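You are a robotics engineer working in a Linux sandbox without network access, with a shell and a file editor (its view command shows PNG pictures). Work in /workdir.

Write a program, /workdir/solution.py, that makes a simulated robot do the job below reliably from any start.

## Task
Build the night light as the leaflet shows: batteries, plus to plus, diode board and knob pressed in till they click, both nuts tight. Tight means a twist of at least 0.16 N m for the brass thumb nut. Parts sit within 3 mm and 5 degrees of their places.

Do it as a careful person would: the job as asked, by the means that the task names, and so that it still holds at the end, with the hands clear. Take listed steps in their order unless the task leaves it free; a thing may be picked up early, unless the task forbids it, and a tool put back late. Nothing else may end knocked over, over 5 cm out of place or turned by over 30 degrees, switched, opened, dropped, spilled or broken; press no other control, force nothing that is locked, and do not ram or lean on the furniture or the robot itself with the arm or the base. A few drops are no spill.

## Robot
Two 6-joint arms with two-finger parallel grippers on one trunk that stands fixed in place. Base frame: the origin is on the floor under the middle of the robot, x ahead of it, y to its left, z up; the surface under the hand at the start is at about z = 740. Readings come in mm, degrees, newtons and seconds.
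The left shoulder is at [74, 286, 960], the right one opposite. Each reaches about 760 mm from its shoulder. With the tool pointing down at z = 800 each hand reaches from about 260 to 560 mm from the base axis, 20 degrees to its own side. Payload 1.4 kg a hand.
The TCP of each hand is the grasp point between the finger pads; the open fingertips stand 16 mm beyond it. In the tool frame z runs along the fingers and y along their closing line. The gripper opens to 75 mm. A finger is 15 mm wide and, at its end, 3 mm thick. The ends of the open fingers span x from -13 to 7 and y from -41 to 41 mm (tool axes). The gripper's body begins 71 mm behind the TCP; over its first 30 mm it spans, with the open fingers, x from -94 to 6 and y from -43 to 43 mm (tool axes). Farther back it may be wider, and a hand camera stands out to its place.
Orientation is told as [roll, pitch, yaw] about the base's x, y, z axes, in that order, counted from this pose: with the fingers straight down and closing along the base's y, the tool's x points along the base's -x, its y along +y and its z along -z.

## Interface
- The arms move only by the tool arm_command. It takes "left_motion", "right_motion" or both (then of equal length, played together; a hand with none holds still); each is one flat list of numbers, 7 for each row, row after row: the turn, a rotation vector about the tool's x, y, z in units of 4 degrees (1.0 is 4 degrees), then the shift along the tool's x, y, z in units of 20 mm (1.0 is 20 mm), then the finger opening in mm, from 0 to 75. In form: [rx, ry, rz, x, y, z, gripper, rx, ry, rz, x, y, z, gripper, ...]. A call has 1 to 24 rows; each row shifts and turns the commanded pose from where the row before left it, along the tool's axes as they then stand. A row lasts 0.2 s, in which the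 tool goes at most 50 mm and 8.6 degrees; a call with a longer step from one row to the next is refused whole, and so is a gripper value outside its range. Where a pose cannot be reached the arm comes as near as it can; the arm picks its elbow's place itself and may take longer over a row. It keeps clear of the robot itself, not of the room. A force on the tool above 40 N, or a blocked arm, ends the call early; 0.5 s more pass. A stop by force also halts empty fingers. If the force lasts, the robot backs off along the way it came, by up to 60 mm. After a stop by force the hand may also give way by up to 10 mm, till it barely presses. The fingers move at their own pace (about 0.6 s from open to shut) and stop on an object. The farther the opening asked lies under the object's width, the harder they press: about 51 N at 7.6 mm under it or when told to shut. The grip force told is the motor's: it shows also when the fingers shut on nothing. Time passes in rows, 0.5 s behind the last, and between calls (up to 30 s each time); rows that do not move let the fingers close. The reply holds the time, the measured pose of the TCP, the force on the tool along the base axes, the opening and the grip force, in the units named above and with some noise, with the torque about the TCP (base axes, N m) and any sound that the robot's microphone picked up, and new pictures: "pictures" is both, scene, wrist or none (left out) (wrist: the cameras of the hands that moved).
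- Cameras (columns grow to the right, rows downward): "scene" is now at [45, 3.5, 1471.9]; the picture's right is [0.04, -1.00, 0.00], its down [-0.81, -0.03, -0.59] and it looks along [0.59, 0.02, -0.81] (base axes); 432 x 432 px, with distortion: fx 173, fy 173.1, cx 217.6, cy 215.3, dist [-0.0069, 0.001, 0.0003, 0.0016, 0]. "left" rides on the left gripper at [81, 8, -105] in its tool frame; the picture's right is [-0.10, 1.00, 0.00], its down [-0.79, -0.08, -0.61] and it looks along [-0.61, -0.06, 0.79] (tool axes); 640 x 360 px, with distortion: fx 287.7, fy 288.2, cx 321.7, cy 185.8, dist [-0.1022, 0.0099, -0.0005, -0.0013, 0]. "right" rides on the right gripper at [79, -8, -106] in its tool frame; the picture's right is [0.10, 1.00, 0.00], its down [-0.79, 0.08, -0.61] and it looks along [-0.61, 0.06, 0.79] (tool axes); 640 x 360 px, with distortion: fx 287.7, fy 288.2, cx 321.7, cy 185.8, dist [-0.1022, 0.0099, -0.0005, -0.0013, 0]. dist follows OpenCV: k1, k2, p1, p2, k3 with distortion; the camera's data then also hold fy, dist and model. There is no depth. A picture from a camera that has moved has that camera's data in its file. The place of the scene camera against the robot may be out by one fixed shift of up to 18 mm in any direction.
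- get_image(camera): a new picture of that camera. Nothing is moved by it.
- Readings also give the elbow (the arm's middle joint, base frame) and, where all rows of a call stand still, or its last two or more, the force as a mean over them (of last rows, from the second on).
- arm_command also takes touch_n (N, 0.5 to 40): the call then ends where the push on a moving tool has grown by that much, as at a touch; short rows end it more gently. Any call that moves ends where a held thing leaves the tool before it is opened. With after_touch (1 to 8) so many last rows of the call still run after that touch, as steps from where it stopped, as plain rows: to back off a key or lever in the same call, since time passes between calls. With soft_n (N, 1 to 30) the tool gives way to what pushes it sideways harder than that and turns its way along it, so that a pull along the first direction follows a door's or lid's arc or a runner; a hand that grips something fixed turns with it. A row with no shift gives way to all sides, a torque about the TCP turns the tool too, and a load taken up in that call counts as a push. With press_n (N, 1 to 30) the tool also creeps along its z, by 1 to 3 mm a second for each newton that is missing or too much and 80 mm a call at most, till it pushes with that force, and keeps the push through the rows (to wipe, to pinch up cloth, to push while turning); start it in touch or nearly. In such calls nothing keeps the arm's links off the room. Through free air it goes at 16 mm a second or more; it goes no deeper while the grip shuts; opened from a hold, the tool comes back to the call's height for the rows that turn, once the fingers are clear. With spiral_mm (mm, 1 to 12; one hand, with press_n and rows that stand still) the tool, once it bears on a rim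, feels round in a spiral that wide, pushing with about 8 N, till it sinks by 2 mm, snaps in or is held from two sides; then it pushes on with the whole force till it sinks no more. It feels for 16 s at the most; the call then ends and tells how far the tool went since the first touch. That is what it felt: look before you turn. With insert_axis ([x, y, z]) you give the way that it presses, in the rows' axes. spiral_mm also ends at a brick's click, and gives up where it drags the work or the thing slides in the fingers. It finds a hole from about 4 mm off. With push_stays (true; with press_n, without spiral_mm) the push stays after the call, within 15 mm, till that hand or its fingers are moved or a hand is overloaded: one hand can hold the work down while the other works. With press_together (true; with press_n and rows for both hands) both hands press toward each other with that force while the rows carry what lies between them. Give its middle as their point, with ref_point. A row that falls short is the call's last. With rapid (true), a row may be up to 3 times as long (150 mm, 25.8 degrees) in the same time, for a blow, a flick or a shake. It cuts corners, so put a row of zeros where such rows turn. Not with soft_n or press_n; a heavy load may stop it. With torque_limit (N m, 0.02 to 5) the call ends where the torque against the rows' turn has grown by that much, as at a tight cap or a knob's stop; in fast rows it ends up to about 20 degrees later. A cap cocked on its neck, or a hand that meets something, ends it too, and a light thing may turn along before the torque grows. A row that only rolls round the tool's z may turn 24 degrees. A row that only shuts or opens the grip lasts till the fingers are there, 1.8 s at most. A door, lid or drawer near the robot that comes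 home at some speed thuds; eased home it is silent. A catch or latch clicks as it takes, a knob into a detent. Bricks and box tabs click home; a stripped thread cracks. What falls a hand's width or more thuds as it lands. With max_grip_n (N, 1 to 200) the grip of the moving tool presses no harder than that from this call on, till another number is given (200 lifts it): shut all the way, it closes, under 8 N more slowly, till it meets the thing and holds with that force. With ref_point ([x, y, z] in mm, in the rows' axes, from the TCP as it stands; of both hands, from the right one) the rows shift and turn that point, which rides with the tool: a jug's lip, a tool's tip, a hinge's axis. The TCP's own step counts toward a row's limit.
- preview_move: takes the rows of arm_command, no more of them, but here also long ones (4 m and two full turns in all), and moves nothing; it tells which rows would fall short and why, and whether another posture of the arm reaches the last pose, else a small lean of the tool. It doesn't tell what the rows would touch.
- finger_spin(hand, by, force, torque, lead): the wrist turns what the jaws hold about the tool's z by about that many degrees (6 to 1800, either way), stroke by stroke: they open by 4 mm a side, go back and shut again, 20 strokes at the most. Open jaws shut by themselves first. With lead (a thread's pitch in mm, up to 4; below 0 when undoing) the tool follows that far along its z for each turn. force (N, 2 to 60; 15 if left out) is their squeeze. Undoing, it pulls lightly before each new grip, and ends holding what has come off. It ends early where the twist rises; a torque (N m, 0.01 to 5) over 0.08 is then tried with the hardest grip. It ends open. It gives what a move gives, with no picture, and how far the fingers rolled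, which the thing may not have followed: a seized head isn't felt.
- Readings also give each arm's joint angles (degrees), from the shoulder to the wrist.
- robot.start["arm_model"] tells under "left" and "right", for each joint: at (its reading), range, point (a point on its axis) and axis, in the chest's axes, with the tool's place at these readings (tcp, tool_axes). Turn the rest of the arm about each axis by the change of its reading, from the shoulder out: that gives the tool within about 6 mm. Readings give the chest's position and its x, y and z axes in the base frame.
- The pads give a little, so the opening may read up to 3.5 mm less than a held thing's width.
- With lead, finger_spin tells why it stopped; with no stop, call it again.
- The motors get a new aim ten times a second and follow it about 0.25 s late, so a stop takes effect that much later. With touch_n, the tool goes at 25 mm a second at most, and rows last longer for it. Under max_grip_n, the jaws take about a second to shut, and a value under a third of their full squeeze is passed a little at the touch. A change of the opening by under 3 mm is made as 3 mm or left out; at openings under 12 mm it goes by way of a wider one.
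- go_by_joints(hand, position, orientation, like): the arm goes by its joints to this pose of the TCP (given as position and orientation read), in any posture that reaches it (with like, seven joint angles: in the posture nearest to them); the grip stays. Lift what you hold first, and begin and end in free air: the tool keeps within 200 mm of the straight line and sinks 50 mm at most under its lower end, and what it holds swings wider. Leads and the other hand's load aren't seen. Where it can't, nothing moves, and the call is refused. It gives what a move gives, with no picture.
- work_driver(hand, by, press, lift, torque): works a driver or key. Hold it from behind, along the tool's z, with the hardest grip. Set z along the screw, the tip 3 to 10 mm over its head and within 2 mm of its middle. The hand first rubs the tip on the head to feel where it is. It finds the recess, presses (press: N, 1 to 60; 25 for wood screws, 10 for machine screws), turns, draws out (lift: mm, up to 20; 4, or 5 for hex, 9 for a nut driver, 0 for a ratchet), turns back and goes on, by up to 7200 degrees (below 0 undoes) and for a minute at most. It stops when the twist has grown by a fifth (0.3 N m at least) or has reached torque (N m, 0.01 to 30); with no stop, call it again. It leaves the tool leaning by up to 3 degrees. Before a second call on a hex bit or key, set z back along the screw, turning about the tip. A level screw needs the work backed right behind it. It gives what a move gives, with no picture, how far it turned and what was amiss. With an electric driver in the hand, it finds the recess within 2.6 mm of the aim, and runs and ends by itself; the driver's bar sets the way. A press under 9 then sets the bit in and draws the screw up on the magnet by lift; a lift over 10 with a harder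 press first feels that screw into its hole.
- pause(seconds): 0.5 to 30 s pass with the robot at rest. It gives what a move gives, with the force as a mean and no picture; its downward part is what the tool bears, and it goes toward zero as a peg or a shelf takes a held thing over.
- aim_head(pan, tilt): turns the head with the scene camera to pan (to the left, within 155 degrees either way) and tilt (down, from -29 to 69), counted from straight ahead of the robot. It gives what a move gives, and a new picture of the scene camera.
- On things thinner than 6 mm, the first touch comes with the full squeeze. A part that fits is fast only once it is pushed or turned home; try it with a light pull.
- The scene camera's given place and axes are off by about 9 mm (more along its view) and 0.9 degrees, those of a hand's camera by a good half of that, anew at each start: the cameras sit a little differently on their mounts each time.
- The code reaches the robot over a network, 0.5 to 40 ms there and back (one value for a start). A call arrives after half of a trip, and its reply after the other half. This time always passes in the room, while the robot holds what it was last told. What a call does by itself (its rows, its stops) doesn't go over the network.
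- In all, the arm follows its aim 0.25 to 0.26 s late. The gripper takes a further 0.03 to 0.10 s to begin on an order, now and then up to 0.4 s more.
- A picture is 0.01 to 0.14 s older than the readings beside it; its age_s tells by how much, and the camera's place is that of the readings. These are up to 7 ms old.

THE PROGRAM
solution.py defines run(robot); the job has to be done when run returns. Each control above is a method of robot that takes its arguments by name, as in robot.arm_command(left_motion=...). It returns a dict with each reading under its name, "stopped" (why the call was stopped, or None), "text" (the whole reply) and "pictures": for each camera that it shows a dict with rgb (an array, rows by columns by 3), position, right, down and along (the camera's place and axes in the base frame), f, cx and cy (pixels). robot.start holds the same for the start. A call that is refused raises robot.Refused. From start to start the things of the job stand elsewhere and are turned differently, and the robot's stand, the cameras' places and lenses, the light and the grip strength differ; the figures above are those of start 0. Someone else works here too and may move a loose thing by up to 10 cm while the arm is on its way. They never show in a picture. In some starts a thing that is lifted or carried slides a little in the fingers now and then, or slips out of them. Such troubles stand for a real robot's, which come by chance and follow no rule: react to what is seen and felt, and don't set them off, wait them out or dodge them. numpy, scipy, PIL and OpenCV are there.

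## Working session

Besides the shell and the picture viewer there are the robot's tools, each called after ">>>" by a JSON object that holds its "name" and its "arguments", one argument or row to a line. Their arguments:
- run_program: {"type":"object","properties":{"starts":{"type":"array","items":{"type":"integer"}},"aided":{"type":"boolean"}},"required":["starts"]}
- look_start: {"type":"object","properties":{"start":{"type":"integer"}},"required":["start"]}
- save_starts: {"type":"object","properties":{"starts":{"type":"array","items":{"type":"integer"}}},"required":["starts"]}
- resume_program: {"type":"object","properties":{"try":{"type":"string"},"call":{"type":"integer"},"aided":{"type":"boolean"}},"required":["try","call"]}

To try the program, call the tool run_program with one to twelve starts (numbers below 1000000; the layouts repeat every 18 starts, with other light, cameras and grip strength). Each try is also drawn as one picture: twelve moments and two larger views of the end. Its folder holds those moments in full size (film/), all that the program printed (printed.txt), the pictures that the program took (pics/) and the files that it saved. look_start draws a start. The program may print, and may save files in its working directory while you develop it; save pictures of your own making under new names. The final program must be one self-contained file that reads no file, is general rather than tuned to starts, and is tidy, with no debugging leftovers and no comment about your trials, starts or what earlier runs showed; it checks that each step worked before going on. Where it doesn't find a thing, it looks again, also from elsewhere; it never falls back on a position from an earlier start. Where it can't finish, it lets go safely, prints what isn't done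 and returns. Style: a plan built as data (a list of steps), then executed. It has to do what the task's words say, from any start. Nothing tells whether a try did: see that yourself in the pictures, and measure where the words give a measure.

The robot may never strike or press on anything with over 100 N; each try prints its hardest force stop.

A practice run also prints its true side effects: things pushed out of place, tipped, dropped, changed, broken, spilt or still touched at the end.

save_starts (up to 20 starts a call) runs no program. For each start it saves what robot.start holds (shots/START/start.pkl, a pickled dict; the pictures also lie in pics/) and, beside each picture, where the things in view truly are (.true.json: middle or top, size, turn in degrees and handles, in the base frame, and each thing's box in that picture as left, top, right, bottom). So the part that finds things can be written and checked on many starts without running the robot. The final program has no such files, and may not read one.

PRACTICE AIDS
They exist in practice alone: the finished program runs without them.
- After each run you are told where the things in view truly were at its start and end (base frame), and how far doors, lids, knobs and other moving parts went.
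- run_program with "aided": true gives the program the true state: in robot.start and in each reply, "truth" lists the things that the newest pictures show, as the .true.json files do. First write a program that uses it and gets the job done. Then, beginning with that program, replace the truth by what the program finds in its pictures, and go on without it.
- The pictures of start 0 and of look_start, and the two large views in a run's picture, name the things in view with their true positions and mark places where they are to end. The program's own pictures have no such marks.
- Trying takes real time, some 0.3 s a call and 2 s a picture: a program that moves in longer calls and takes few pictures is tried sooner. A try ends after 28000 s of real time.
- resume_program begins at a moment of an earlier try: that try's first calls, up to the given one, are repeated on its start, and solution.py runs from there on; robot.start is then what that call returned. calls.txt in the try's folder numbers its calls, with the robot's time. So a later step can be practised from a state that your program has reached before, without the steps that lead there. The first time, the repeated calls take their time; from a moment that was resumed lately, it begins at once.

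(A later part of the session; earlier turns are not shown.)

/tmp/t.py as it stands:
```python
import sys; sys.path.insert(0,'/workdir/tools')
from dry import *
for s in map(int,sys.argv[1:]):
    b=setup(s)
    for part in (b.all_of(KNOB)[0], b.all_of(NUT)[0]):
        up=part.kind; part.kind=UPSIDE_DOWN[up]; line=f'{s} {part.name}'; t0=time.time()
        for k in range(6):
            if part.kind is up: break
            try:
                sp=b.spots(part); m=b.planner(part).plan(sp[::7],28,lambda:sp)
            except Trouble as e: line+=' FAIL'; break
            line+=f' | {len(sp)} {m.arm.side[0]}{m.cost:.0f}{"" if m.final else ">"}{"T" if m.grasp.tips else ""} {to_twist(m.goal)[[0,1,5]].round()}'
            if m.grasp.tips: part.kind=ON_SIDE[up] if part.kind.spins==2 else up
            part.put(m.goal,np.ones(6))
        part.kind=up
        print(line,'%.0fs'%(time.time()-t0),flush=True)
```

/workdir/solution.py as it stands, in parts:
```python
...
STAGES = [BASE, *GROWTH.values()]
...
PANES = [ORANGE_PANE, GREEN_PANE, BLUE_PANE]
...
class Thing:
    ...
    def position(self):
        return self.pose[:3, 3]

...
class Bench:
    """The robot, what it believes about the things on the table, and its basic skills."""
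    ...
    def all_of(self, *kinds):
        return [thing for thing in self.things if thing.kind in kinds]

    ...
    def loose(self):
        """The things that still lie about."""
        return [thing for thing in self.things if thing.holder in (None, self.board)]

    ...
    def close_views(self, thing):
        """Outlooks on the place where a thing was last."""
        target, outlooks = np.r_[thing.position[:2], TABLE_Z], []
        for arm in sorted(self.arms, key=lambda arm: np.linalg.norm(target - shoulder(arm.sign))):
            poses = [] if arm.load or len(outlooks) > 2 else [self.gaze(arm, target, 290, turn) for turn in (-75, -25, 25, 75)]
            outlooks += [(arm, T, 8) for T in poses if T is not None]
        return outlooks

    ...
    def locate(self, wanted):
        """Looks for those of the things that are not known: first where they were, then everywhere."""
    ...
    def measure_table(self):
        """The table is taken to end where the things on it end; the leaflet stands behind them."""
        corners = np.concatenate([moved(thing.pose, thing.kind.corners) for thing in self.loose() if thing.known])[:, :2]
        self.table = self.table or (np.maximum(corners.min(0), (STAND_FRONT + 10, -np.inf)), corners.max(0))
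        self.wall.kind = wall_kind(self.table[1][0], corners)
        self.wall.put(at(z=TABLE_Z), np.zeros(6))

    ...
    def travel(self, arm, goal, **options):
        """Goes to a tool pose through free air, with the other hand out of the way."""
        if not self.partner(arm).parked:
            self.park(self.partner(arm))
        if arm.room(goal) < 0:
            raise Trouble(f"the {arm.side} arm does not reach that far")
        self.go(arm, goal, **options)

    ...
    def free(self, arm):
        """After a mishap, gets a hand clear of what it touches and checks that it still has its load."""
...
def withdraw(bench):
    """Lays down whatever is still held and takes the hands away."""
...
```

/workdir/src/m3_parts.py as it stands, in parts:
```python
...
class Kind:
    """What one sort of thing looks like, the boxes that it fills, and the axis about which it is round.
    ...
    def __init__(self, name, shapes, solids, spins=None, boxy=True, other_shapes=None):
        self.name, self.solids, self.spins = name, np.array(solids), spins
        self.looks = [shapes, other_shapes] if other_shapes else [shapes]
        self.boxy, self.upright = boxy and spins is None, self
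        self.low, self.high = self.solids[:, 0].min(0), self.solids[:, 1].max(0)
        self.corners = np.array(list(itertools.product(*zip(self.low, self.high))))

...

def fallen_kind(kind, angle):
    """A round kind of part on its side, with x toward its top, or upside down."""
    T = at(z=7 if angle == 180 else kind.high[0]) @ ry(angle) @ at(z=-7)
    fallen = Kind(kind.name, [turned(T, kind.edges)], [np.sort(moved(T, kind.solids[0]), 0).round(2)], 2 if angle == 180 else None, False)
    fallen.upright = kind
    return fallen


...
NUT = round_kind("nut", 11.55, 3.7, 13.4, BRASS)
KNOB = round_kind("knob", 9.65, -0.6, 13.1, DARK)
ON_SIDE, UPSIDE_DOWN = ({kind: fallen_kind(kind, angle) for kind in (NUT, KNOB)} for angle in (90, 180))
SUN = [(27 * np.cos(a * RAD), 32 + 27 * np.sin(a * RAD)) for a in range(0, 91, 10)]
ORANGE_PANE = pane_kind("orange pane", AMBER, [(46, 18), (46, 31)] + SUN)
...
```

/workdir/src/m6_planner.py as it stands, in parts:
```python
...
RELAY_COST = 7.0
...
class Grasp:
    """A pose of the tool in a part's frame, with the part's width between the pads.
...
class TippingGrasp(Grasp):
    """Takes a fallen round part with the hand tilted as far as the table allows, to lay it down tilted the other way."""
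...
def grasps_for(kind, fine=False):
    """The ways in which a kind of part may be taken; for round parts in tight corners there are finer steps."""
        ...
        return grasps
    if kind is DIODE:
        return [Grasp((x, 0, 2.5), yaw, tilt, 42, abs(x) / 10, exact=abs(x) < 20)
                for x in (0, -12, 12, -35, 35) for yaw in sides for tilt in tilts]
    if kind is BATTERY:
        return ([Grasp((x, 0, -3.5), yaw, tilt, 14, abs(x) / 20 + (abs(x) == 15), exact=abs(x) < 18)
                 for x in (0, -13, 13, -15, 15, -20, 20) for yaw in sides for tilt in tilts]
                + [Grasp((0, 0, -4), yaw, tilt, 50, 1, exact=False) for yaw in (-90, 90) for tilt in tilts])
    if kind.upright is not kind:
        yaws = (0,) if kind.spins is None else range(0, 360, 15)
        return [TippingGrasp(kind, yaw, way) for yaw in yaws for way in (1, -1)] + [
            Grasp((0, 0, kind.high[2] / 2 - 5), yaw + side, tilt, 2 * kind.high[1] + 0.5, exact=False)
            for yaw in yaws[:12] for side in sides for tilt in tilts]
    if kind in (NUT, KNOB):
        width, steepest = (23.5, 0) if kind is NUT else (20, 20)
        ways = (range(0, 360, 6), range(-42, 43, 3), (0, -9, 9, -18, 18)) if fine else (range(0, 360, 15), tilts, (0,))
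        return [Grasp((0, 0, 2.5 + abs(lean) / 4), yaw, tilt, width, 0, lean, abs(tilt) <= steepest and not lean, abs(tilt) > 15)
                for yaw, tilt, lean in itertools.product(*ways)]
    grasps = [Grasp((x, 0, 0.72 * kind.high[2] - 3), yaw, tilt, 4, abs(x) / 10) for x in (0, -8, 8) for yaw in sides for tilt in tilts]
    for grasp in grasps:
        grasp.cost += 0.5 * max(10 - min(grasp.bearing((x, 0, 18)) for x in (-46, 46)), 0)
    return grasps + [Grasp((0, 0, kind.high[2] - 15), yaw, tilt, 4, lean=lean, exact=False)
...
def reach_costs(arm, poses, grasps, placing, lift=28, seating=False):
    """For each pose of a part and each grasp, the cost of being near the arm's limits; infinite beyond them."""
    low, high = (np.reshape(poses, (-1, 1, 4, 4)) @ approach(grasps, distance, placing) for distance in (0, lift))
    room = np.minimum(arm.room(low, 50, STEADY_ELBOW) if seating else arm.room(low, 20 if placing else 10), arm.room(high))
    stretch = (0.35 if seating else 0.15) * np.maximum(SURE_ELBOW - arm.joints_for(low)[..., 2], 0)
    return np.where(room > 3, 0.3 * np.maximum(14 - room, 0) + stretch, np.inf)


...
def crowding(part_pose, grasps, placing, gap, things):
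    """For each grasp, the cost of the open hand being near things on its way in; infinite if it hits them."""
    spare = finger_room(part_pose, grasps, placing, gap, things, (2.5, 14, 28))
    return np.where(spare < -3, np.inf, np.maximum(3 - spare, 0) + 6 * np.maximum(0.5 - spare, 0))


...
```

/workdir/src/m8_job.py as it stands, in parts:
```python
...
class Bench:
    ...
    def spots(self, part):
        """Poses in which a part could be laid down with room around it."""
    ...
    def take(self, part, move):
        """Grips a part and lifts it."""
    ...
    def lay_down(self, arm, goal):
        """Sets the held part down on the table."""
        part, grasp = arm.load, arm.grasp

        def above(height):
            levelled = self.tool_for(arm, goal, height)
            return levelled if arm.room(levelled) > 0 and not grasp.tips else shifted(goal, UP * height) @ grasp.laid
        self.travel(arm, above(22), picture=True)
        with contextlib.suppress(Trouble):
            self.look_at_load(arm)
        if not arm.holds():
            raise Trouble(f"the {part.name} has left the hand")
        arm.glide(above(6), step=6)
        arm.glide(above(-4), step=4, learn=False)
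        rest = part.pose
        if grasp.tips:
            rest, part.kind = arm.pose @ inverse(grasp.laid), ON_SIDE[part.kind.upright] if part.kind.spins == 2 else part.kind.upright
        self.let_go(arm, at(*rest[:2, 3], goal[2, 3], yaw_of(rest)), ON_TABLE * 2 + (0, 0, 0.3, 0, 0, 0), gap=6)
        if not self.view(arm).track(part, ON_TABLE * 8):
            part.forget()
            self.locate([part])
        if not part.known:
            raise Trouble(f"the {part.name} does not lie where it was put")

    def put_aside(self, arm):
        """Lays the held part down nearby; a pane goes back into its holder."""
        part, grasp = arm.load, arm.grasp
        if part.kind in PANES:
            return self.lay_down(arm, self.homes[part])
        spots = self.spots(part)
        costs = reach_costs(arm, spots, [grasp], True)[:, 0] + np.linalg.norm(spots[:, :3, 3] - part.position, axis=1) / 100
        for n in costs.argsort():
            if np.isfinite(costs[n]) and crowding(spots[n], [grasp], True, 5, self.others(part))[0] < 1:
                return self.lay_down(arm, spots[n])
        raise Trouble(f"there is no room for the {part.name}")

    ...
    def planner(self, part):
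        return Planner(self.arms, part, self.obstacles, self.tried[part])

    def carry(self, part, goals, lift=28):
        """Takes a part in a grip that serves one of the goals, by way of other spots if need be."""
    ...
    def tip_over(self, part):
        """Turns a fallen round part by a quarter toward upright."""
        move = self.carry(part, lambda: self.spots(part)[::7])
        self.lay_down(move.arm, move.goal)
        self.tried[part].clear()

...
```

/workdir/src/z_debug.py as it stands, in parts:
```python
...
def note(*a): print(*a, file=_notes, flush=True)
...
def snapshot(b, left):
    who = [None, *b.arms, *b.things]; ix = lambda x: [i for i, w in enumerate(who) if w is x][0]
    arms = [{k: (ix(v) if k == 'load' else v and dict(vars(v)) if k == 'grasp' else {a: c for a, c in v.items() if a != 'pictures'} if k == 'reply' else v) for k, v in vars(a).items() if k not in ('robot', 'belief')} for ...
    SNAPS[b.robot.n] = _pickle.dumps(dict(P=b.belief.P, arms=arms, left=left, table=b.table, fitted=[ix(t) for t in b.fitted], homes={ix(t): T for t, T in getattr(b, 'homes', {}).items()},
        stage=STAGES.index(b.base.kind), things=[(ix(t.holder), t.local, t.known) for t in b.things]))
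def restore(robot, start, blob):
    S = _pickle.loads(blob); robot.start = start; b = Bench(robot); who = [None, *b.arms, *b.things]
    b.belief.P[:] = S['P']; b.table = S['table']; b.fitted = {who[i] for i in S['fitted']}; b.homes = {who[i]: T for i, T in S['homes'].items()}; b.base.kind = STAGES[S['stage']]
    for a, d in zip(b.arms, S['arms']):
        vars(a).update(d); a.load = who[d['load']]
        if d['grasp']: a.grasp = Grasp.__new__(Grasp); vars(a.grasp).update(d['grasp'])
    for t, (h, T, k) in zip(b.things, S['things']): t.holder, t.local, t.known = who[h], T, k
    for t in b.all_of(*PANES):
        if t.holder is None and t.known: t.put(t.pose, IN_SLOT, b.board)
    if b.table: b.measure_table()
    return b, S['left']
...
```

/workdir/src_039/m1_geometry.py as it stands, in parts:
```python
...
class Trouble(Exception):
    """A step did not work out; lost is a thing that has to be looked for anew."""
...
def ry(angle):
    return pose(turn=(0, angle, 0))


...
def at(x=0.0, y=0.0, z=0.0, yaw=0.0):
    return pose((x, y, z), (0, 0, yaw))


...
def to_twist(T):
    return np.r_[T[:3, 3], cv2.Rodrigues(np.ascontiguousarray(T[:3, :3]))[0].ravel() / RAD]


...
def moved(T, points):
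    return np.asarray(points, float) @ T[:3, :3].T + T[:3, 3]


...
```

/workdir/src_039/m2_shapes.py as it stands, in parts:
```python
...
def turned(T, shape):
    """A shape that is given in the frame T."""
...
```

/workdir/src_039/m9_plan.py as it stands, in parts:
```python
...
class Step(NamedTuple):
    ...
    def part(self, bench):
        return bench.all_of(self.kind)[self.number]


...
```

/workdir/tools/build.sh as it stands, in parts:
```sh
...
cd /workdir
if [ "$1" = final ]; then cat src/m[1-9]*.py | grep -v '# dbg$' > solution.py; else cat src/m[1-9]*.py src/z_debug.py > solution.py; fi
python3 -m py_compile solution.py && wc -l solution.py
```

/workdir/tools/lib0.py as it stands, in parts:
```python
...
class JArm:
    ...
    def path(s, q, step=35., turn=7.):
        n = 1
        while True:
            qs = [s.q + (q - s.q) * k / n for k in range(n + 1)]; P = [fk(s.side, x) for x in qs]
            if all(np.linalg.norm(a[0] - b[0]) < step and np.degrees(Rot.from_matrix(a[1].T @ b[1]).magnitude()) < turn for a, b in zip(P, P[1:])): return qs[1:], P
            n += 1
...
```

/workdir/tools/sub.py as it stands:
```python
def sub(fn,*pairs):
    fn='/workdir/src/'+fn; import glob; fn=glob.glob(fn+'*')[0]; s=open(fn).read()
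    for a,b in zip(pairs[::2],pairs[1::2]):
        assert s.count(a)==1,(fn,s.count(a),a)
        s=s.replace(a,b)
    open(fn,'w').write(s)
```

```bash
cd /workdir && python3 - <<'E'
import sys,re; sys.path.insert(0,'tools')
from sub import sub
sub('m3','self.boxy, self.upright = boxy and spins is None, self','self.boxy, self.upright, self.tipped = boxy and spins is None, self, self',
'''def fallen_kind(kind, angle):
    """A round kind of part on its side, with x toward its top, or upside down."""
    T = at(z=7 if angle == 180 else kind.high[0]) @ ry(angle) @ at(z=-7)
    fallen = Kind(kind.name, [turned(T, kind.edges)], [np.sort(moved(T, kind.solids[0]), 0).round(2)], 2 if angle == 180 else None, False)
    fallen.upright = kind
    return fallen
''','''def fallen_kind(tipped):
    """The way in which a round part lies a quarter turn before it lies as tipped: on its side, with x toward its top, or upside down."""
    kind, on_side = tipped.upright, tipped.upright is tipped
    T = at(z=kind.high[0] if on_side else 7) @ ry(90 if on_side else 180) @ at(z=-7)
    fallen = Kind(kind.name, [turned(T, kind.edges)], [np.sort(moved(T, kind.solids[0]), 0).round(2)], None if on_side else 2, False)
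    fallen.upright, fallen.tipped = kind, tipped
    return fallen
''','''ON_SIDE, UPSIDE_DOWN = ({kind: fallen_kind(kind, angle) for kind in (NUT, KNOB)} for angle in (90, 180))
''','''ON_SIDE = {kind: fallen_kind(kind) for kind in (NUT, KNOB)}
UPSIDE_DOWN = {kind: fallen_kind(ON_SIDE[kind]) for kind in ON_SIDE}
''')
s=open('src/m6_planner.py').read()
a=s.index('    if kind.upright is not kind:'); b=s.index('    if kind in (NUT, KNOB):')
s=s[:a]+'''    if kind in UPSIDE_DOWN.values():
        return grasps_for(kind.upright, fine) + [TippingGrasp(kind, yaw, way) for yaw in range(0, 360, 15) for way in (1, -1)]
    if kind in ON_SIDE.values():
        return ([Grasp((0, 0, kind.high[1] - 6), yaw, tilt, 2 * kind.high[1] + 0.5) for yaw in sides for tilt in tilts]
                + [Grasp((0, 0, 4), yaw, tilt, 14, 2) for yaw in (-90, 90) for tilt in tilts]
                + [TippingGrasp(kind, 0, way) for way in (1, -1)])
'''+s[b:]
s+='''
    def tipping(self, spots):
        """The carry that tips a fallen round part over, or else takes it to a spot where that can be done."""
        def costs_at_spots(grasps, placing):
            crowded = [crowding(spot, grasps, placing, 5, self.others) for spot in spots]
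            return np.array([reach_costs(arm, spots, grasps, placing) for arm in self.arms]) + crowded
        costs = np.full((len(self.arms), len(spots), len(self.grasps)), np.inf)
        for tips, kind in ((True, self.part.kind.tipped), (False, self.part.kind)):
            few = [g for g in self.taking.min(0).argsort() if self.grasps[g].tips == tips][:5]
            rest = np.linalg.norm(spots[:, :3, 3] - self.part.position, axis=1) / 200 + (not tips) * RELAY_COST
            if kind is not kind.upright:
                rest += costs_at_spots([TippingGrasp(kind, 0, way) for way in (1, -1)], False).min((0, 2))
            costs[..., few] = self.taking[:, None, few] + costs_at_spots([self.grasps[g] for g in few], True) + rest[:, None]
        if not np.isfinite(costs.min()):
            raise Trouble(f"no arm can turn the {self.part.name} over")
        return self.move(costs, spots, False)
'''
open('src/m6_planner.py','w').write(s)
sub('m8','''ON_SIDE[part.kind.upright] if part.kind.spins == 2 else part.kind.upright''','part.kind.tipped',
'''        move = self.carry(part, lambda: self.spots(part)[::7])
''','''        spots = self.spots(part)
        move = self.planner(part).tipping(spots[::len(spots) // 350 * 2 + 1])
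        note(f"  {part.name}: {move.arm.side} cost {move.cost:.1f} final tips {move.grasp.tips} gap {move.gap} goal {to_twist(move.goal)}")  # dbg
        self.take(part, move)
''')
E
sed -i 's/m=b.planner(part).plan(sp\[::7\],28,lambda:sp)/m=b.planner(part).tipping(sp[::len(sp)\/\/350*2+1])/; s/{"" if m.final else ">"}//' /tmp/t.py
cd tools && (python3 /tmp/t.py 0 1 2 3 4 & python3 /tmp/t.py 5 6 7 8 17; wait) 2>&1 | tail -30
```

```text
5 knob | 414 r5T [293.  50.   0.] | 854 l2T [318.  25. -60.] 2s
0 knob | 280 r0T [ 374. -125.  120.] | 580 r0T [ 374. -125.   30.] 3s
5 nut | 364 r2T [445.  25.  60.] | 848 l1T [345. 100.  30.] 2s
6 knob | 244 r10 [ 490. -125.  180.] | 244 l1T [ 365. -125. -120.] | 520 r0T [ 365. -125.  -90.] 5s
0 nut | 248 r14 [ 500. -100.  180.] | 248 l1T [375.  25.  60.] | 618 l0T [375.  25.   0.] 8s
6 nut | 168 r4T [367. -75. -60.] | 394 r0T [342. -50. -30.] 2s
1 knob | 372 l2T [ 301.   50. -120.] | 774 r0T [301.  50. 120.] 2s
7 knob | 270 r0T [390.  25. 120.] | 558 l0T [365.  25.  30.] 3s
1 nut | 322 r1T [328. -25. 120.] | 772 r0T [328. -25.  60.] 4s
7 nut | 196 r2T [367.  75. 120.] | 560 l0T [367.  75.  30.] 3s
8 knob | 634 r1T [400. -75.  60.] | 1294 l0T [400. -75. -90.] 3s
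2 knob | 510 l26 [500. 200. 180.] | 510 l5T [350. 225.   0.] | 1066 l2T [350. 225.  60.] 5s
8 nut | 564 r16 [402.  50. 180.] | 564 l0T [327.  50. -60.] | 1250 r0T [352.  50.  30.] 5s
2 nut | 458 r8 [ 377.  -75. -120.] | 458 l0T [ 377.  -75. -120.] | 1018 r0T [427. -75. -30.] 4s
17 knob | 532 r0T [ 392. -100.   60.] | 1108 l1T [ 467.   50. -120.] 3s
3 knob | 288 r1T [399.  50.  60.] | 604 l0T [399.  50.  30.] 3s
17 nut | 488 r2T [ 294. -100.  120.] | 1124 l1T [ 344.   75. -120.] 2s
3 nut | 250 r3T [401. 100.  60.] | 568 l0T [401. 100.  30.] 3s
4 knob | 432 r1T [327. -25. 120.] | 896 l0T [ 327.  -50. -150.] 2s
4 nut | 386 r1T [379. -25.  60.] | 860 l0T [379. -25.  30.] 2s
```

```bash
cd /workdir && python3 - <<'E'
s=open('src/z_debug.py').read()
s=s.replace("stage=STAGES.index(b.base.kind),","stage=STAGES.index(b.base.kind), lies=[(0 if t.kind is t.kind.upright else 1 if t.kind.spins is None else 2, t.dropped) for t in b.things],")
s=s.replace("    for t in b.all_of(*PANES):\n","    for t, (k, d) in zip(b.things, S.get('lies', [])): t.kind, t.dropped = t.kind if not k else (ON_SIDE, UPSIDE_DOWN)[k - 1][t.kind], d\n    for t in b.all_of(*PANES):\n")
open('src/z_debug.py','w').write(s)
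E
tools/build.sh dev && cat >> solution.py <<'E'
def _run(robot):
    b = Bench(robot); b.locate(b.loose()); b.measure_table()
    def views(part, label, distances):
        for d in distances:
            snapshot(b, 12); note('VIEWS', part.name, label, d, robot.n, to_twist(part.pose))
            for arm, T, opening in b.close_views(part, d)[:3]:
                b.travel(arm, T, grip=opening, picture=True)
            note('  END', robot.n, [(t['centre'], t['yaw'], t.get('tilt')) for t in robot.truth if part.name in t['name']])
    nut = min(b.all_of(NUT), key=lambda n: n.position[0])
    for part in (nut, b.all_of(KNOB)[0]):
        up = part.kind
        try:
            for k in range(4):
                if k % 2 == 0: part.kind = UPSIDE_DOWN[up]
                kind = part.kind
                note('== tip', part.name, k, robot.n, max(a.reply['time_s'] for a in b.arms))
                while part.kind is kind: b.tip_over(part)
                if k != 2: views(part, ('side', 'down', 'side', 'up')[k], (190,) if k == 3 else (190, 290))
        except Trouble as e:
            note('TROUBLE', robot.n, e); print(e)
            for a in b.arms: b.free(a)
            withdraw(b); views(part, 'unknown', (190,))
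    withdraw(b)
E
```

```text
2736 solution.py
```

>>> {"name": "run_program", "arguments": {
  "starts": [302,314,317,323],
  "aided": true
}}

```text
start 302: the program ran to its end; ended at 251 s after 109 calls; force stops 0; side effects: none; picture: runs/042_start302/film.png
truly, at the start (base frame, mm): night light base middle [417.0, 213.0, 769.0], turned -12.0 degrees; walnut frame middle [287.0, 554.0, 755.0], turned 90.0 degrees; white acrylic frame middle [497.0, 513.0, 761.0], turned 92.0 degrees; slotted top plate middle [400.0, 502.0, 761.0], turned -90.0 degrees; orange acrylic pane middle [423.0, -79.0, 775.0], turned -90.0 degrees; green acrylic pane middle [498.0, -207.0, 793.0], turned -90.0 degrees; blue acrylic pane middle [498.0, -79.0, 810.0], turned -90.0 degrees; diode board middle [264.0, -161.0, 750.0], turned 116.0 degrees; dimmer knob middle [388.0, -103.0, 753.0], turned -17.0 degrees; blue battery middle [382.0, -31.0, 753.0], turned -109.0 degrees; blue battery middle [307.0, 0.0, 747.0], turned -175.0 degrees; brass thumb nut middle [322.0, -302.0, 747.0], turned 10.0 degrees; brass thumb nut middle [390.0, -171.0, 753.0], turned -73.0 degrees; frame parts board middle [400.0, 502.0, 748.0], turned -90.0 degrees; pane parts board middle [403.0, -145.0, 750.0], turned -90.0 degrees; night light leaflet middle [703.0, 215.0, 873.0], turned -82.0 degrees
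truly, at the end (base frame, mm): night light base middle [417.0, 213.0, 769.0], turned -12.0 degrees; walnut frame middle [287.0, 554.0, 755.0], turned 90.0 degrees; white acrylic frame middle [497.0, 513.0, 761.0], turned 92.0 degrees; slotted top plate middle [400.0, 502.0, 761.0], turned -90.0 degrees; orange acrylic pane middle [423.0, -79.0, 775.0], turned -90.0 degrees; green acrylic pane middle [498.0, -207.0, 793.0], turned -90.0 degrees; blue acrylic pane middle [498.0, -79.0, 810.0], turned -90.0 degrees; diode board middle [264.0, -161.0, 750.0], turned 116.0 degrees; dimmer knob middle [388.0, -103.0, 753.0], turned -17.0 degrees; blue battery middle [382.0, -31.0, 753.0], turned -109.0 degrees; blue battery middle [307.0, 0.0, 747.0], turned -175.0 degrees; brass thumb nut middle [314.0, 109.0, 747.0], turned 16.0 degrees; brass thumb nut middle [390.0, -171.0, 753.0], turned -73.0 degrees; frame parts board middle [400.0, 502.0, 748.0], turned -90.0 degrees; pane parts board middle [403.0, -145.0, 750.0], turned -90.0 degrees
the left arm has stopped short: stopped in row 23 (left hand): the held thing left the tool; the commanded pose is now the measured one
the knob is not where it was

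start 314: the program ran to its end; ended at 398 s after 189 calls; force stops 0; side effects: none; picture: runs/042_start314/film.png
truly, at the start (base frame, mm): night light base middle [307.0, 125.0, 769.0], turned -167.0 degrees; walnut frame middle [234.0, 441.0, 761.0], turned 79.0 degrees; white acrylic frame middle [436.0, 393.0, 761.0], turned -104.0 degrees; slotted top plate middle [341.0, 408.0, 761.0], turned 73.0 degrees; orange acrylic pane middle [373.0, -179.0, 775.0], turned -90.0 degrees; green acrylic pane middle [448.0, -307.0, 793.0], turned -90.0 degrees; blue acrylic pane middle [448.0, -179.0, 810.0], turned -90.0 degrees; diode board middle [277.0, -399.0, 748.0], turned -2.0 degrees; dimmer knob middle [245.0, -227.0, 753.0], turned -83.0 degrees; blue battery middle [325.0, -74.0, 747.0], turned -176.0 degrees; blue battery middle [237.0, -171.0, 753.0], turned -68.0 degrees; brass thumb nut middle [197.0, -261.0, 747.0], turned -99.0 degrees; brass thumb nut middle [514.0, -298.0, 747.0], turned -21.0 degrees; pane parts board middle [353.0, -245.0, 750.0], turned -90.0 degrees; night light leaflet middle [628.0, -1.0, 873.0], turned -87.0 degrees; frame parts board middle [349.0, 415.0, 748.0], turned -104.0 degrees
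truly, at the end (base frame, mm): night light base middle [307.0, 125.0, 769.0], turned -167.0 degrees; walnut frame middle [234.0, 441.0, 761.0], turned 79.0 degrees; white acrylic frame middle [436.0, 393.0, 761.0], turned -104.0 degrees; slotted top plate middle [341.0, 408.0, 761.0], turned 73.0 degrees; orange acrylic pane middle [373.0, -179.0, 775.0], turned -90.0 degrees; green acrylic pane middle [448.0, -307.0, 793.0], turned -90.0 degrees; blue acrylic pane middle [448.0, -179.0, 810.0], turned -90.0 degrees; diode board middle [277.0, -399.0, 748.0], turned -2.0 degrees; dimmer knob middle [352.0, -28.0, 750.0], turned -30.0 degrees; blue battery middle [325.0, -74.0, 747.0], turned -176.0 degrees; blue battery middle [237.0, -171.0, 753.0], turned -68.0 degrees; brass thumb nut middle [353.0, 49.0, 747.0], turned 132.0 degrees; brass thumb nut middle [514.0, -298.0, 747.0], turned -21.0 degrees; frame parts board middle [349.0, 415.0, 748.0], turned -104.0 degrees; pane parts board middle [353.0, -245.0, 750.0], turned -90.0 degrees
the knob is not where it was

start 317: the program ran to its end; ended at 421 s after 217 calls; force stops 0; side effects: none; picture: runs/042_start317/film.png
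truly, at the start (base frame, mm): night light base middle [513.0, 44.0, 769.0], turned 175.0 degrees; walnut frame middle [409.0, 336.0, 761.0], turned -101.0 degrees; white acrylic frame middle [586.0, 303.0, 761.0], turned -101.0 degrees; slotted top plate middle [498.0, 319.0, 761.0], turned -101.0 degrees; orange acrylic pane middle [523.0, -229.0, 775.0], turned -90.0 degrees; green acrylic pane middle [598.0, -357.0, 793.0], turned -90.0 degrees; blue acrylic pane middle [598.0, -229.0, 810.0], turned -90.0 degrees; diode board middle [394.0, -396.0, 751.0], turned 93.0 degrees; dimmer knob middle [416.0, -302.0, 753.0], turned -163.0 degrees; blue battery middle [377.0, -269.0, 753.0], turned 177.0 degrees; blue battery middle [298.0, -217.0, 747.0], turned 102.0 degrees; brass thumb nut middle [338.0, -333.0, 747.0], turned 45.0 degrees; brass thumb nut middle [479.0, -424.0, 753.0], turned 147.0 degrees; frame parts board middle [498.0, 319.0, 748.0], turned -101.0 degrees; pane parts board middle [503.0, -295.0, 750.0], turned -90.0 degrees
truly, at the end (base frame, mm): night light base middle [513.0, 44.0, 769.0], turned 175.0 degrees; walnut frame middle [409.0, 336.0, 761.0], turned -101.0 degrees; white acrylic frame middle [586.0, 303.0, 761.0], turned -101.0 degrees; slotted top plate middle [498.0, 319.0, 761.0], turned -101.0 degrees; orange acrylic pane middle [523.0, -229.0, 775.0], turned -90.0 degrees; green acrylic pane middle [598.0, -357.0, 793.0], turned -90.0 degrees; blue acrylic pane middle [598.0, -229.0, 810.0], turned -90.0 degrees; diode board middle [394.0, -396.0, 751.0], turned 93.0 degrees; dimmer knob middle [437.0, -133.0, 750.0], turned 11.0 degrees; blue battery middle [377.0, -269.0, 753.0], turned 177.0 degrees; blue battery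 middle [298.0, -217.0, 747.0], turned 102.0 degrees; brass thumb nut middle [312.0, -324.0, 747.0], turned 32.0 degrees; brass thumb nut middle [479.0, -424.0, 753.0], turned 147.0 degrees; frame parts board middle [498.0, 319.0, 748.0], turned -101.0 degrees; pane parts board middle [503.0, -295.0, 750.0], turned -90.0 degrees
the knob is not where it was

start 323: the program ran to its end; ended at 569 s after 259 calls; force stops 0; side effects: none; picture: runs/042_start323/film.png
truly, at the start (base frame, mm): night light base middle [366.0, -11.0, 769.0], turned 167.0 degrees; walnut frame middle [306.0, 451.0, 755.0], turned -86.0 degrees; white acrylic frame middle [503.0, 332.0, 761.0], turned -97.0 degrees; slotted top plate middle [414.0, 343.0, 761.0], turned -97.0 degrees; orange acrylic pane middle [432.0, -261.0, 775.0], turned -87.0 degrees; green acrylic pane middle [514.0, -385.0, 793.0], turned -87.0 degrees; blue acrylic pane middle [507.0, -257.0, 810.0], turned -87.0 degrees; diode board middle [329.0, -362.0, 751.0], turned 81.0 degrees; dimmer knob middle [336.0, -151.0, 747.0], turned -100.0 degrees; blue battery middle [399.0, -223.0, 753.0], turned 101.0 degrees; blue battery middle [269.0, -157.0, 747.0], turned -148.0 degrees; brass thumb nut middle [233.0, -311.0, 747.0], turned 168.0 degrees; brass thumb nut middle [244.0, -435.0, 747.0], turned 56.0 degrees; pane parts board middle [416.0, -328.0, 750.0], turned -87.0 degrees; frame parts board middle [414.0, 343.0, 748.0], turned -97.0 degrees
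truly, at the end (base frame, mm): night light base middle [366.0, -11.0, 769.0], turned 167.0 degrees; walnut frame middle [306.0, 451.0, 755.0], turned -86.0 degrees; white acrylic frame middle [503.0, 332.0, 761.0], turned -97.0 degrees; slotted top plate middle [414.0, 343.0, 761.0], turned -97.0 degrees; orange acrylic pane middle [432.0, -261.0, 775.0], turned -87.0 degrees; green acrylic pane middle [514.0, -385.0, 793.0], turned -87.0 degrees; blue acrylic pane middle [507.0, -257.0, 810.0], turned -87.0 degrees; diode board middle [329.0, -362.0, 751.0], turned 81.0 degrees; dimmer knob middle [396.0, -101.0, 750.0], turned -30.0 degrees; blue battery middle [399.0, -223.0, 753.0], turned 101.0 degrees; blue battery middle [269.0, -157.0, 747.0], turned -148.0 degrees; brass thumb nut middle [301.0, -74.0, 747.0], turned 96.0 degrees; brass thumb nut middle [244.0, -435.0, 747.0], turned 56.0 degrees; frame parts board middle [414.0, 343.0, 748.0], turned -97.0 degrees; pane parts board middle [416.0, -328.0, 750.0], turned -87.0 degrees
the knob does not lie where it was put
```

```bash
cd /workdir; for s in 302 314 317 323; do echo "#### $s"; sed -n '/^== tip/,$p' runs/042_start$s/notes.txt | grep -v "  try \|hand \[\|steer" | sed 's/  */ /g' | cut -c1-150 | head -110; done | head -330
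```

```text
#### 302
== tip nut 0 38 74.6
 nut: right cost 1.8 final tips True gap 8.0 goal [323.9 50. 740. 0. 0. 60. ]
 [40r] nut True 1.00/69/0.3 slip 0 
 [41r] nut True 0.97/63/0.5 slip 0 
 grasp err [ 0.6 1.15 -1.81 -0.34 0.1 -0.05]
 [47r] nut True 0.96/43/1.4 slip 0 
 [50r] nut True 0.91/42/1.2 slip 0 
 [55r] nut True 0.94/68/1.3 slip 0 
VIEWS nut side 190 55 [325.47 53.69 739.99 -0. -0. 59.61]
 END 65 [([287.0, 554.0, 755.0], 90.0, 17), ([328.0, 53.0, 752.0], 150.0, 90), ([390.0, -171.0, 753.0], -73.0, 0)]
VIEWS nut side 290 65 [325.47 53.69 739.99 -0. -0. 59.61]
 END 71 [([287.0, 554.0, 755.0], 90.0, 17), ([328.0, 53.0, 752.0], 150.0, 90), ([390.0, -171.0, 753.0], -73.0, 0)]
== tip nut 1 71 165.4
 nut: left cost 0.2 final tips True gap 8.0 goal [323.9 100. 740. 0. 0. -60. ]
 [73l] nut True 0.81/58/2.3 slip 0 
 [74l] nut True 0.76/55/0.6 slip 0 
 grasp err [-0.75 0.57 -0.06 0.08 0.26 0.41]
 [79l] nut True 0.75/30/0.8 slip 0 
TROUBLE 81 the left arm has stopped short: stopped in row 23 (left hand): the held thing left the tool; the commanded pose is now the measured one
VIEWS nut unknown 190 86 [327.37 94.32 764.04 -39.69 -68.42 -50.7 ]
 END 92 [([287.0, 554.0, 755.0], 90.0, 17), ([314.0, 109.0, 747.0], 16.0, 180), ([390.0, -171.0, 753.0], -73.0, 0)]
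== tip knob 0 92 209.2
 knob: right cost 3.9 final tips True gap 8.0 goal [297. 125. 740. 0. 0. 0.]
 [96r] knob False 0.47/33/0.6 slip 0 
TROUBLE 96 the knob is not where it was
VIEWS knob unknown 190 100 [ 389.5 -102.85 745.98 0.71 -0.68 -0.06]
 END 106 [([388.0, -103.0, 753.0], -17.0, 0)]
cpu 103.640937595
#### 314
== tip nut 0 38 78.6
 nut: right cost 3.2 final tips True gap 8.0 goal [326.55 50. 740. 0. 0. 120. ]
 [40r] nut True 1.00/66/0.6 slip 0 
 [41r] nut True 0.97/76/0.7 slip 0 
 grasp err [ 0.87 -0.08 -0.3 0.06 0.35 -0.1 ]
 [47r] nut True 0.98/41/0.4 slip 0 
 [50r] nut True 0.84/37/1.3 slip 0 
 [55r] nut True 0.59/43/2.2 slip 0 
VIEWS nut side 190 55 [324.95 47.44 739.84 -0. 0. 120.13]
 END 65 [([234.0, 441.0, 761.0], 79.0, 0), ([325.0, 45.0, 752.0], 30.0, 90)]
VIEWS nut side 290 65 [324.95 47.44 739.84 -0. 0. 120.13]
 END 71 [([234.0, 441.0, 761.0], 79.0, 0), ([325.0, 45.0, 752.0], 30.0, 90)]
== tip nut 1 71 168.1
 nut: left cost 0.0 final tips True gap 8.0 goal [326.55 50. 740. 0. 0. 30. ]
 [73l] nut True 0.99/74/1.6 slip 0 
 [74l] nut True 0.86/64/1.0 slip 0 
 grasp err [ 1.13 0.41 0.36 -0.08 0.16 -0.63]
 [78l] nut True 1.00/30/1.4 slip 0 
 [81l] nut True 1.00/33/1.5 slip 0 
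 [86l] nut True 0.91/71/1.0 slip 0 
VIEWS nut down 190 86 [327.7 49.61 739.98 -0. 0. 30.02]
 END 92 [([234.0, 441.0, 761.0], 79.0, 0), ([326.0, 47.0, 747.0], -90.0, 180)]
VIEWS nut down 290 92 [327.7 49.61 739.98 -0. 0. 30.02]
 END 98 [([234.0, 441.0, 761.0], 79.0, 0), ([326.0, 47.0, 747.0], -90.0, 180)]
== tip nut 2 98 214.9
 nut: left cost 0.1 final tips True gap 8.0 goal [351.55 50. 740. 0. 0. -60. ]
 [101l] nut True 0.82/64/0.8 slip 0 
 [102l] nut True 0.85/66/0.5 slip 0 
 grasp err [ 0.71 -0.39 -0.63 0.29 0.04 -0.48]
 [106l] nut True 0.93/43/0.5 slip 0 
 [109l] nut True 0.83/38/0.3 slip 0 
 [114l] nut True 0.96/71/1.2 slip 0 
== tip nut 3 114 245.6
 nut: right cost 0.0 final tips True gap 8.0 goal [351.55 50. 740. 0. 0. 30. ]
 [118r] nut True 0.72/55/1.9 slip 0 
 [119r] nut True 0.72/55/0.7 slip 0 
 grasp err [ 0.51 0.21 -0.19 -0.28 -0.01 -0.19]
 [123r] nut True 0.90/35/3.5 slip 0.25 
 [126r] nut True 0.85/33/3.0 slip 0 
 [131r] nut True 0.83/64/0.7 slip 0 
VIEWS nut up 190 131 [352.48 51.23 739.96 0. -0. 30.3 ]
 END 141 [([234.0, 441.0, 761.0], 79.0, 0), ([353.0, 49.0, 747.0], 132.0, 0)]
== tip knob 0 141 300.3
 knob: right cost 1.1 final tips True gap 8.0 goal [349.65 -25. 740. 0. 0. 60. ]
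 [145r] knob True 1.00/70/0.4 slip 0 
 [146r] knob True 0.91/64/1.1 slip 0 
 grasp err [ 0.98 0.46 -0.76 -0.01 0.1 -0.1 ]
 [152r] knob True 1.00/30/0.6 slip 0 
 [155r] knob True 1.00/29/0.6 slip 0 
 [160r] knob True 1.00/66/0.5 slip 0 
VIEWS knob side 190 160 [350.82 -24.64 739.96 0. -0. 60.07]
 END 166 [([352.0, -28.0, 750.0], -30.0, 90)]
VIEWS knob side 290 166 [350.82 -24.64 739.96 0. -0. 60.07]
 END 172 [([352.0, -28.0, 750.0], -30.0, 90)]
== tip knob 1 172 355.5
 knob: left cost 0.0 final tips True gap 8.0 goal [ 349.65 -25. 740. 0. 0. -120. ]
 [176l] knob False 0.54/35/3.9 slip 1 
TROUBLE 176 the knob is not where it was
VIEWS knob unknown 190 180 [350.82 -24.64 739.96 0. -0. 60.07]
 END 186 [([352.0, -28.0, 750.0], -30.0, 90)]
cpu 95.160682552
#### 317
== tip nut 0 38 73.5
 nut: right cost 0.0 final tips True gap 8.0 goal [ 335.52 -325. 740. 0. 0. -120. ]
 [40r] nut True 0.71/54/3.9 slip 0 
 [41r] nut True 0.57/43/1.8 slip 0 
 grasp err [ 0.56 -0.15 -0.57 0.15 0.08 -0.64]
 [45r] nut True 0.45/24/1.7 slip 0 
 [47r] nut True 0.44/23/2.5 slip 0 
 [52r] nut True 0.78/61/1.4 slip 0 
VIEWS nut side 190 52 [ 336.29 -320.74 740. 0. 0. -120.15]
 END 59 [([409.0, 336.0, 761.0], -101.0, 0), ([333.0, -322.0, 752.0], 149.0, 90), ([479.0, -424.0, 753.0], 147.0, 0)]
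VIEWS nut side 290 59 [ 336.29 -320.74 740. 0. 0. -120.15]
 END 65 [([409.0, 336.0, 761.0], -101.0, 0), ([333.0, -322.0, 752.0], 149.0, 90), ([479.0, -424.0, 753.0], 147.0, 0)]
== tip nut 1 65 151.3
 nut: right cost 0.1 final tips True gap 8.0 goal [ 310.52 -325. 740. 0. 0. 90. ]
 [67r] nut True 0.91/69/0.7 slip 0 
 [68r] nut True 0.68/50/0.6 slip 0 
 grasp err [ 0.54 0.71 0.13 -0.16 -0.04 -0.37]
 [72r] nut True 0.97/37/3.2 slip 0 
 [75r] nut True 0.97/34/2.6 slip 0 
 [80r] nut True 0.70/43/0.6 slip 0 
VIEWS nut down 190 80 [ 311.32 -325.65 739.98 -0. -0. 89.79]
 END 86 [([409.0, 336.0, 761.0], -101.0, 0), ([310.0, -325.0, 747.0], -5.0, 180), ([479.0, -424.0, 753.0], 147.0, 0)]
VIEWS nut down 290 86 [ 311.32 -325.65 739.98 -0. -0. 89.79]
 END 92 [([409.0, 336.0, 761.0], -101.0, 0), ([310.0, -325.0, 747.0], -5.0, 180), ([479.0, -424.0, 753.0], 147.0, 0)]
== tip nut 2 92 195.3
 nut: right cost 0.1 final tips True gap 8.0 goal [ 335.52 -325. 740. 0. 0. -120. ]
 [94r] nut True 0.86/66/1.1 slip 0 
 [95r] nut True 0.86/65/1.2 slip 0 
 grasp err [ 0. -0.03 0.17 -0.21 -0.16 -0.17]
 [99r] nut True 0.61/25/1.5 slip 0 
 [101r] nut True 0.67/29/1.6 slip 0 
 [106r] nut True 0.79/62/1.2 slip 0 
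== tip nut 3 106 220.4
 nut: right cost 0.1 final tips True gap 8.0 goal [ 310.52 -325. 740. 0. 0. 90. ]
 [108r] nut True 0.95/72/1.0 slip 0 
 [109r] nut True 0.68/49/0.8 slip 0 
 grasp err [-0.89 -1.99 -0.7 0.22 0.14 -0.35]
 [113r] nut True 0.95/37/3.4 slip 0 
 [116r] nut True 0.86/30/2.6 slip 0.25 
 [121r] nut True 0.98/58/0.5 slip 0 
VIEWS nut up 190 121 [ 312.78 -324.33 739.99 -0. -0. 89.67]
 END 127 [([409.0, 336.0, 761.0], -101.0, 0), ([312.0, -324.0, 747.0], 32.0, 0), ([479.0, -424.0, 753.0], 147.0, 0)]
== tip knob 0 127 255.6
 knob: right cost 0.9 final tips True gap 8.0 goal [ 383.62 -125. 740. 0. 0. 120. ]
 [129r] knob True 0.94/60/1.9 slip 0 
 [130r] knob True 0.91/48/2.9 slip 0.25 
 grasp err [ 0.36 -0.31 0.53 -0.02 0.13 -0.01]
 [134r] knob True 1.00/30/0.5 slip 0 
 [136r] knob True 1.00/30/0.7 slip 0 
 [141r] knob True 0.76/52/2.1 slip 0 
VIEWS knob side 190 141 [ 380.94 -127.16 739.99 0. -0. 120.37]
 END 147 [([381.0, -129.0, 750.0], -149.0, 90)]
VIEWS knob side 290 147 [ 380.94 -127.16 739.99 0. -0. 120.37]
 END 153 [([381.0, -129.0, 750.0], -149.0, 90)]
== tip knob 1 153 300.6
 knob: right cost 0.0 final tips True gap 8.0 goal [ 383.62 -125. 740. 0. 0. -30. ]
 [155r] knob True 0.85/56/0.8 slip 0 
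 [156r] knob True 0.94/65/2.0 slip 1 
 grasp err [ 0.55 0.03 1.17 -0.32 0.28 -0.13]
 [161r] knob True 1.00/38/4.6 slip 0.25 
 [164r] knob True 0.84/32/2.7 slip 0 
 [169r] knob True 0.97/68/1.5 slip 0 
VIEWS knob down 190 169 [ 382.07 -122.86 739.87 0. -0. -29.89]
 END 175 [([378.0, -121.0, 747.0], 27.0, 180)]
VIEWS knob down 290 175 [ 382.07 -122.86 739.87 0. -0. -29.89]
 END 181 [([378.0, -121.0, 747.0], 27.0, 180)]
== tip knob 2 181 348.4
 knob: left cost 0.0 final tips True gap 8.0 goal [ 383.62 -125. 740. 0. 0. -60. ]
 [185l] knob True 0.97/68/1.2 slip 0 
 [186l] knob True 0.96/67/1.7 slip 0 
 grasp err [ 0.85 -1.87 -1.69 0.4 0.16 0.16]
 [192l] knob True 1.00/30/0.5 slip 0 
 [194l] knob True 0.58/18/0.5 slip 0 
 [199l] knob True 0.79/54/1.1 slip 0 
== tip knob 3 199 381.7
 knob: right cost 0.1 final tips True gap 8.0 goal [ 408.62 -125. 740. 0. 0. 0. ]
 [204r] knob False 0.14/10/0.4 slip 0 
TROUBLE 204 the knob is not where it was
VIEWS knob unknown 190 208 [ 385.25 -125.79 740.05 -0. -0. -60.01]
 END 214 [([437.0, -133.0, 750.0], 11.0, 90)]
cpu 101.669546082
#### 323
== tip nut 0 39 78.4
 nut: right cost 1.4 final tips True gap 8.0 goal [296.66 -75. 740. 0. 0. 60. ]
 [41r] nut True 0.92/72/1.0 slip 0 
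 [42r] nut True 0.97/76/1.7 slip 1 
 grasp err [-3.83 -1.45 -5.16 0.54 -1.04 0.07]
 [48r] nut True 0.93/53/1.4 slip 0 
 [51r] nut True 1.00/60/0.8 slip 1 
 [56r] nut True 0.83/62/2.3 slip 0 
VIEWS nut side 190 56 [303.36 -63.92 739.96 -0. 0. 60.36]
 END 63 [([306.0, 451.0, 755.0], -86.0, 14), ([304.0, -63.0, 752.0], 149.0, 90), ([244.0, -435.0, 747.0], 56.0, 0)]
VIEWS nut side 290 63 [303.36 -63.92 739.96 -0. 0. 60.36]
 END 69 [([306.0, 451.0, 755.0], -86.0, 14), ([304.0, -63.0, 752.0], 149.0, 90), ([244.0, -435.0, 747.0], 56.0, 0)]
== tip nut 1 69 158.4
 nut: left cost 0.7 final tips True gap 8.0 goal [ 321.66 75. 740. 0. 0. -150. ]
 [74l] nut True 0.83/62/1.8 slip 0 
 [75l] nut True 0.82/45/1.0 slip 0 
 grasp err [-0.06 1.21 -0.65 -0.12 -0.19 0.27]
 [81l] nut True 0.91/32/1.4 slip 0 
 [84l] nut True 1.00/34/1.5 slip 0 
 [89l] nut True 0.92/72/0.8 slip 0 
VIEWS nut down 190 89 [ 322.33 74.79 739.98 -0. -0. -149.96]
 END 96 [([306.0, 451.0, 755.0], -86.0, 14), ([322.0, 75.0, 747.0], -139.0, 180), ([244.0, -435.0, 747.0], 56.0, 0)]
VIEWS nut down 290 96 [ 322.33 74.79 739.98 -0. -0. -149.96]
 END 102 [([306.0, 451.0, 755.0], -86.0, 14), ([322.0, 75.0, 747.0], -139.0, 180), ([244.0, -435.0, 747.0], 56.0, 0)]
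== tip nut 2 102 219.3
 nut: left cost 0.1 final tips True gap 8.0 goal [ 346.66 75. 740. 0. 0. -120. ]
 [104l] nut True 1.00/78/1.0 slip 1 
 [105l] nut True 0.99/77/0.6 slip 0.25 
 grasp err [-0.47 -0.57 -4.13 0.18 0.04 -0.16]
 [111l] nut True 0.86/44/0.4 slip 0 
 [114l] nut True 0.71/37/0.5 slip 0 
 [119l] nut True 0.84/63/1.4 slip 0 
== tip nut 3 119 246.6
 nut: right cost 0.8 final tips True gap 8.0 goal [296.66 -75. 740. 0. 0. 150. ]
 [125r] nut True 0.91/67/1.1 slip 0 
 [126r] nut True 0.97/72/1.5 slip 0 
 grasp err [ 0.72 0.88 -0.45 0.1 -0.02 0.37]
 [133r] nut True 1.00/39/2.1 slip 0 
 [135r] nut True 0.84/36/3.3 slip 0.25 
 [140r] nut True 0.96/75/1.1 slip 0 
VIEWS nut up 190 140 [299.56 -73.36 739.99 -0. 0. 149.76]
 END 146 [([306.0, 451.0, 755.0], -86.0, 14), ([301.0, -74.0, 747.0], 96.0, 0), ([244.0, -435.0, 747.0], 56.0, 0)]
== tip knob 0 146 294.1
 knob: right cost 0.4 final tips True gap 8.0 goal [ 394.76 -100. 740. 0. 0. 60. ]
 [149r] knob True 0.81/57/1.1 slip 0 
 [150r] knob True 0.81/57/0.8 slip 0 
 grasp err [ 2.08 2.08 -1.51 -0.43 0.65 -0.22]
 [156r] knob True 1.00/31/1.7 slip 0 
 [159r] knob True 0.72/26/1.5 slip 0 
 [164r] knob False 0.43/29/3.2 slip 0 
 found knob False [394.29 -97.26 740. 0. 0. 60.71] [175. 102.]
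 found knob False [394.29 -97.26 740. 0. 0. 60.71] [186. 173.]
 found knob False [394.29 -97.26 740. 0. 0. 60.71] [0. 0.]
TROUBLE 248 the knob does not lie where it was put
VIEWS knob unknown 190 250 [394.29 -97.26 740. 0. 0. 60.71]
 END 256 [([396.0, -101.0, 750.0], -30.0, 90)]
cpu 157.316515329
```

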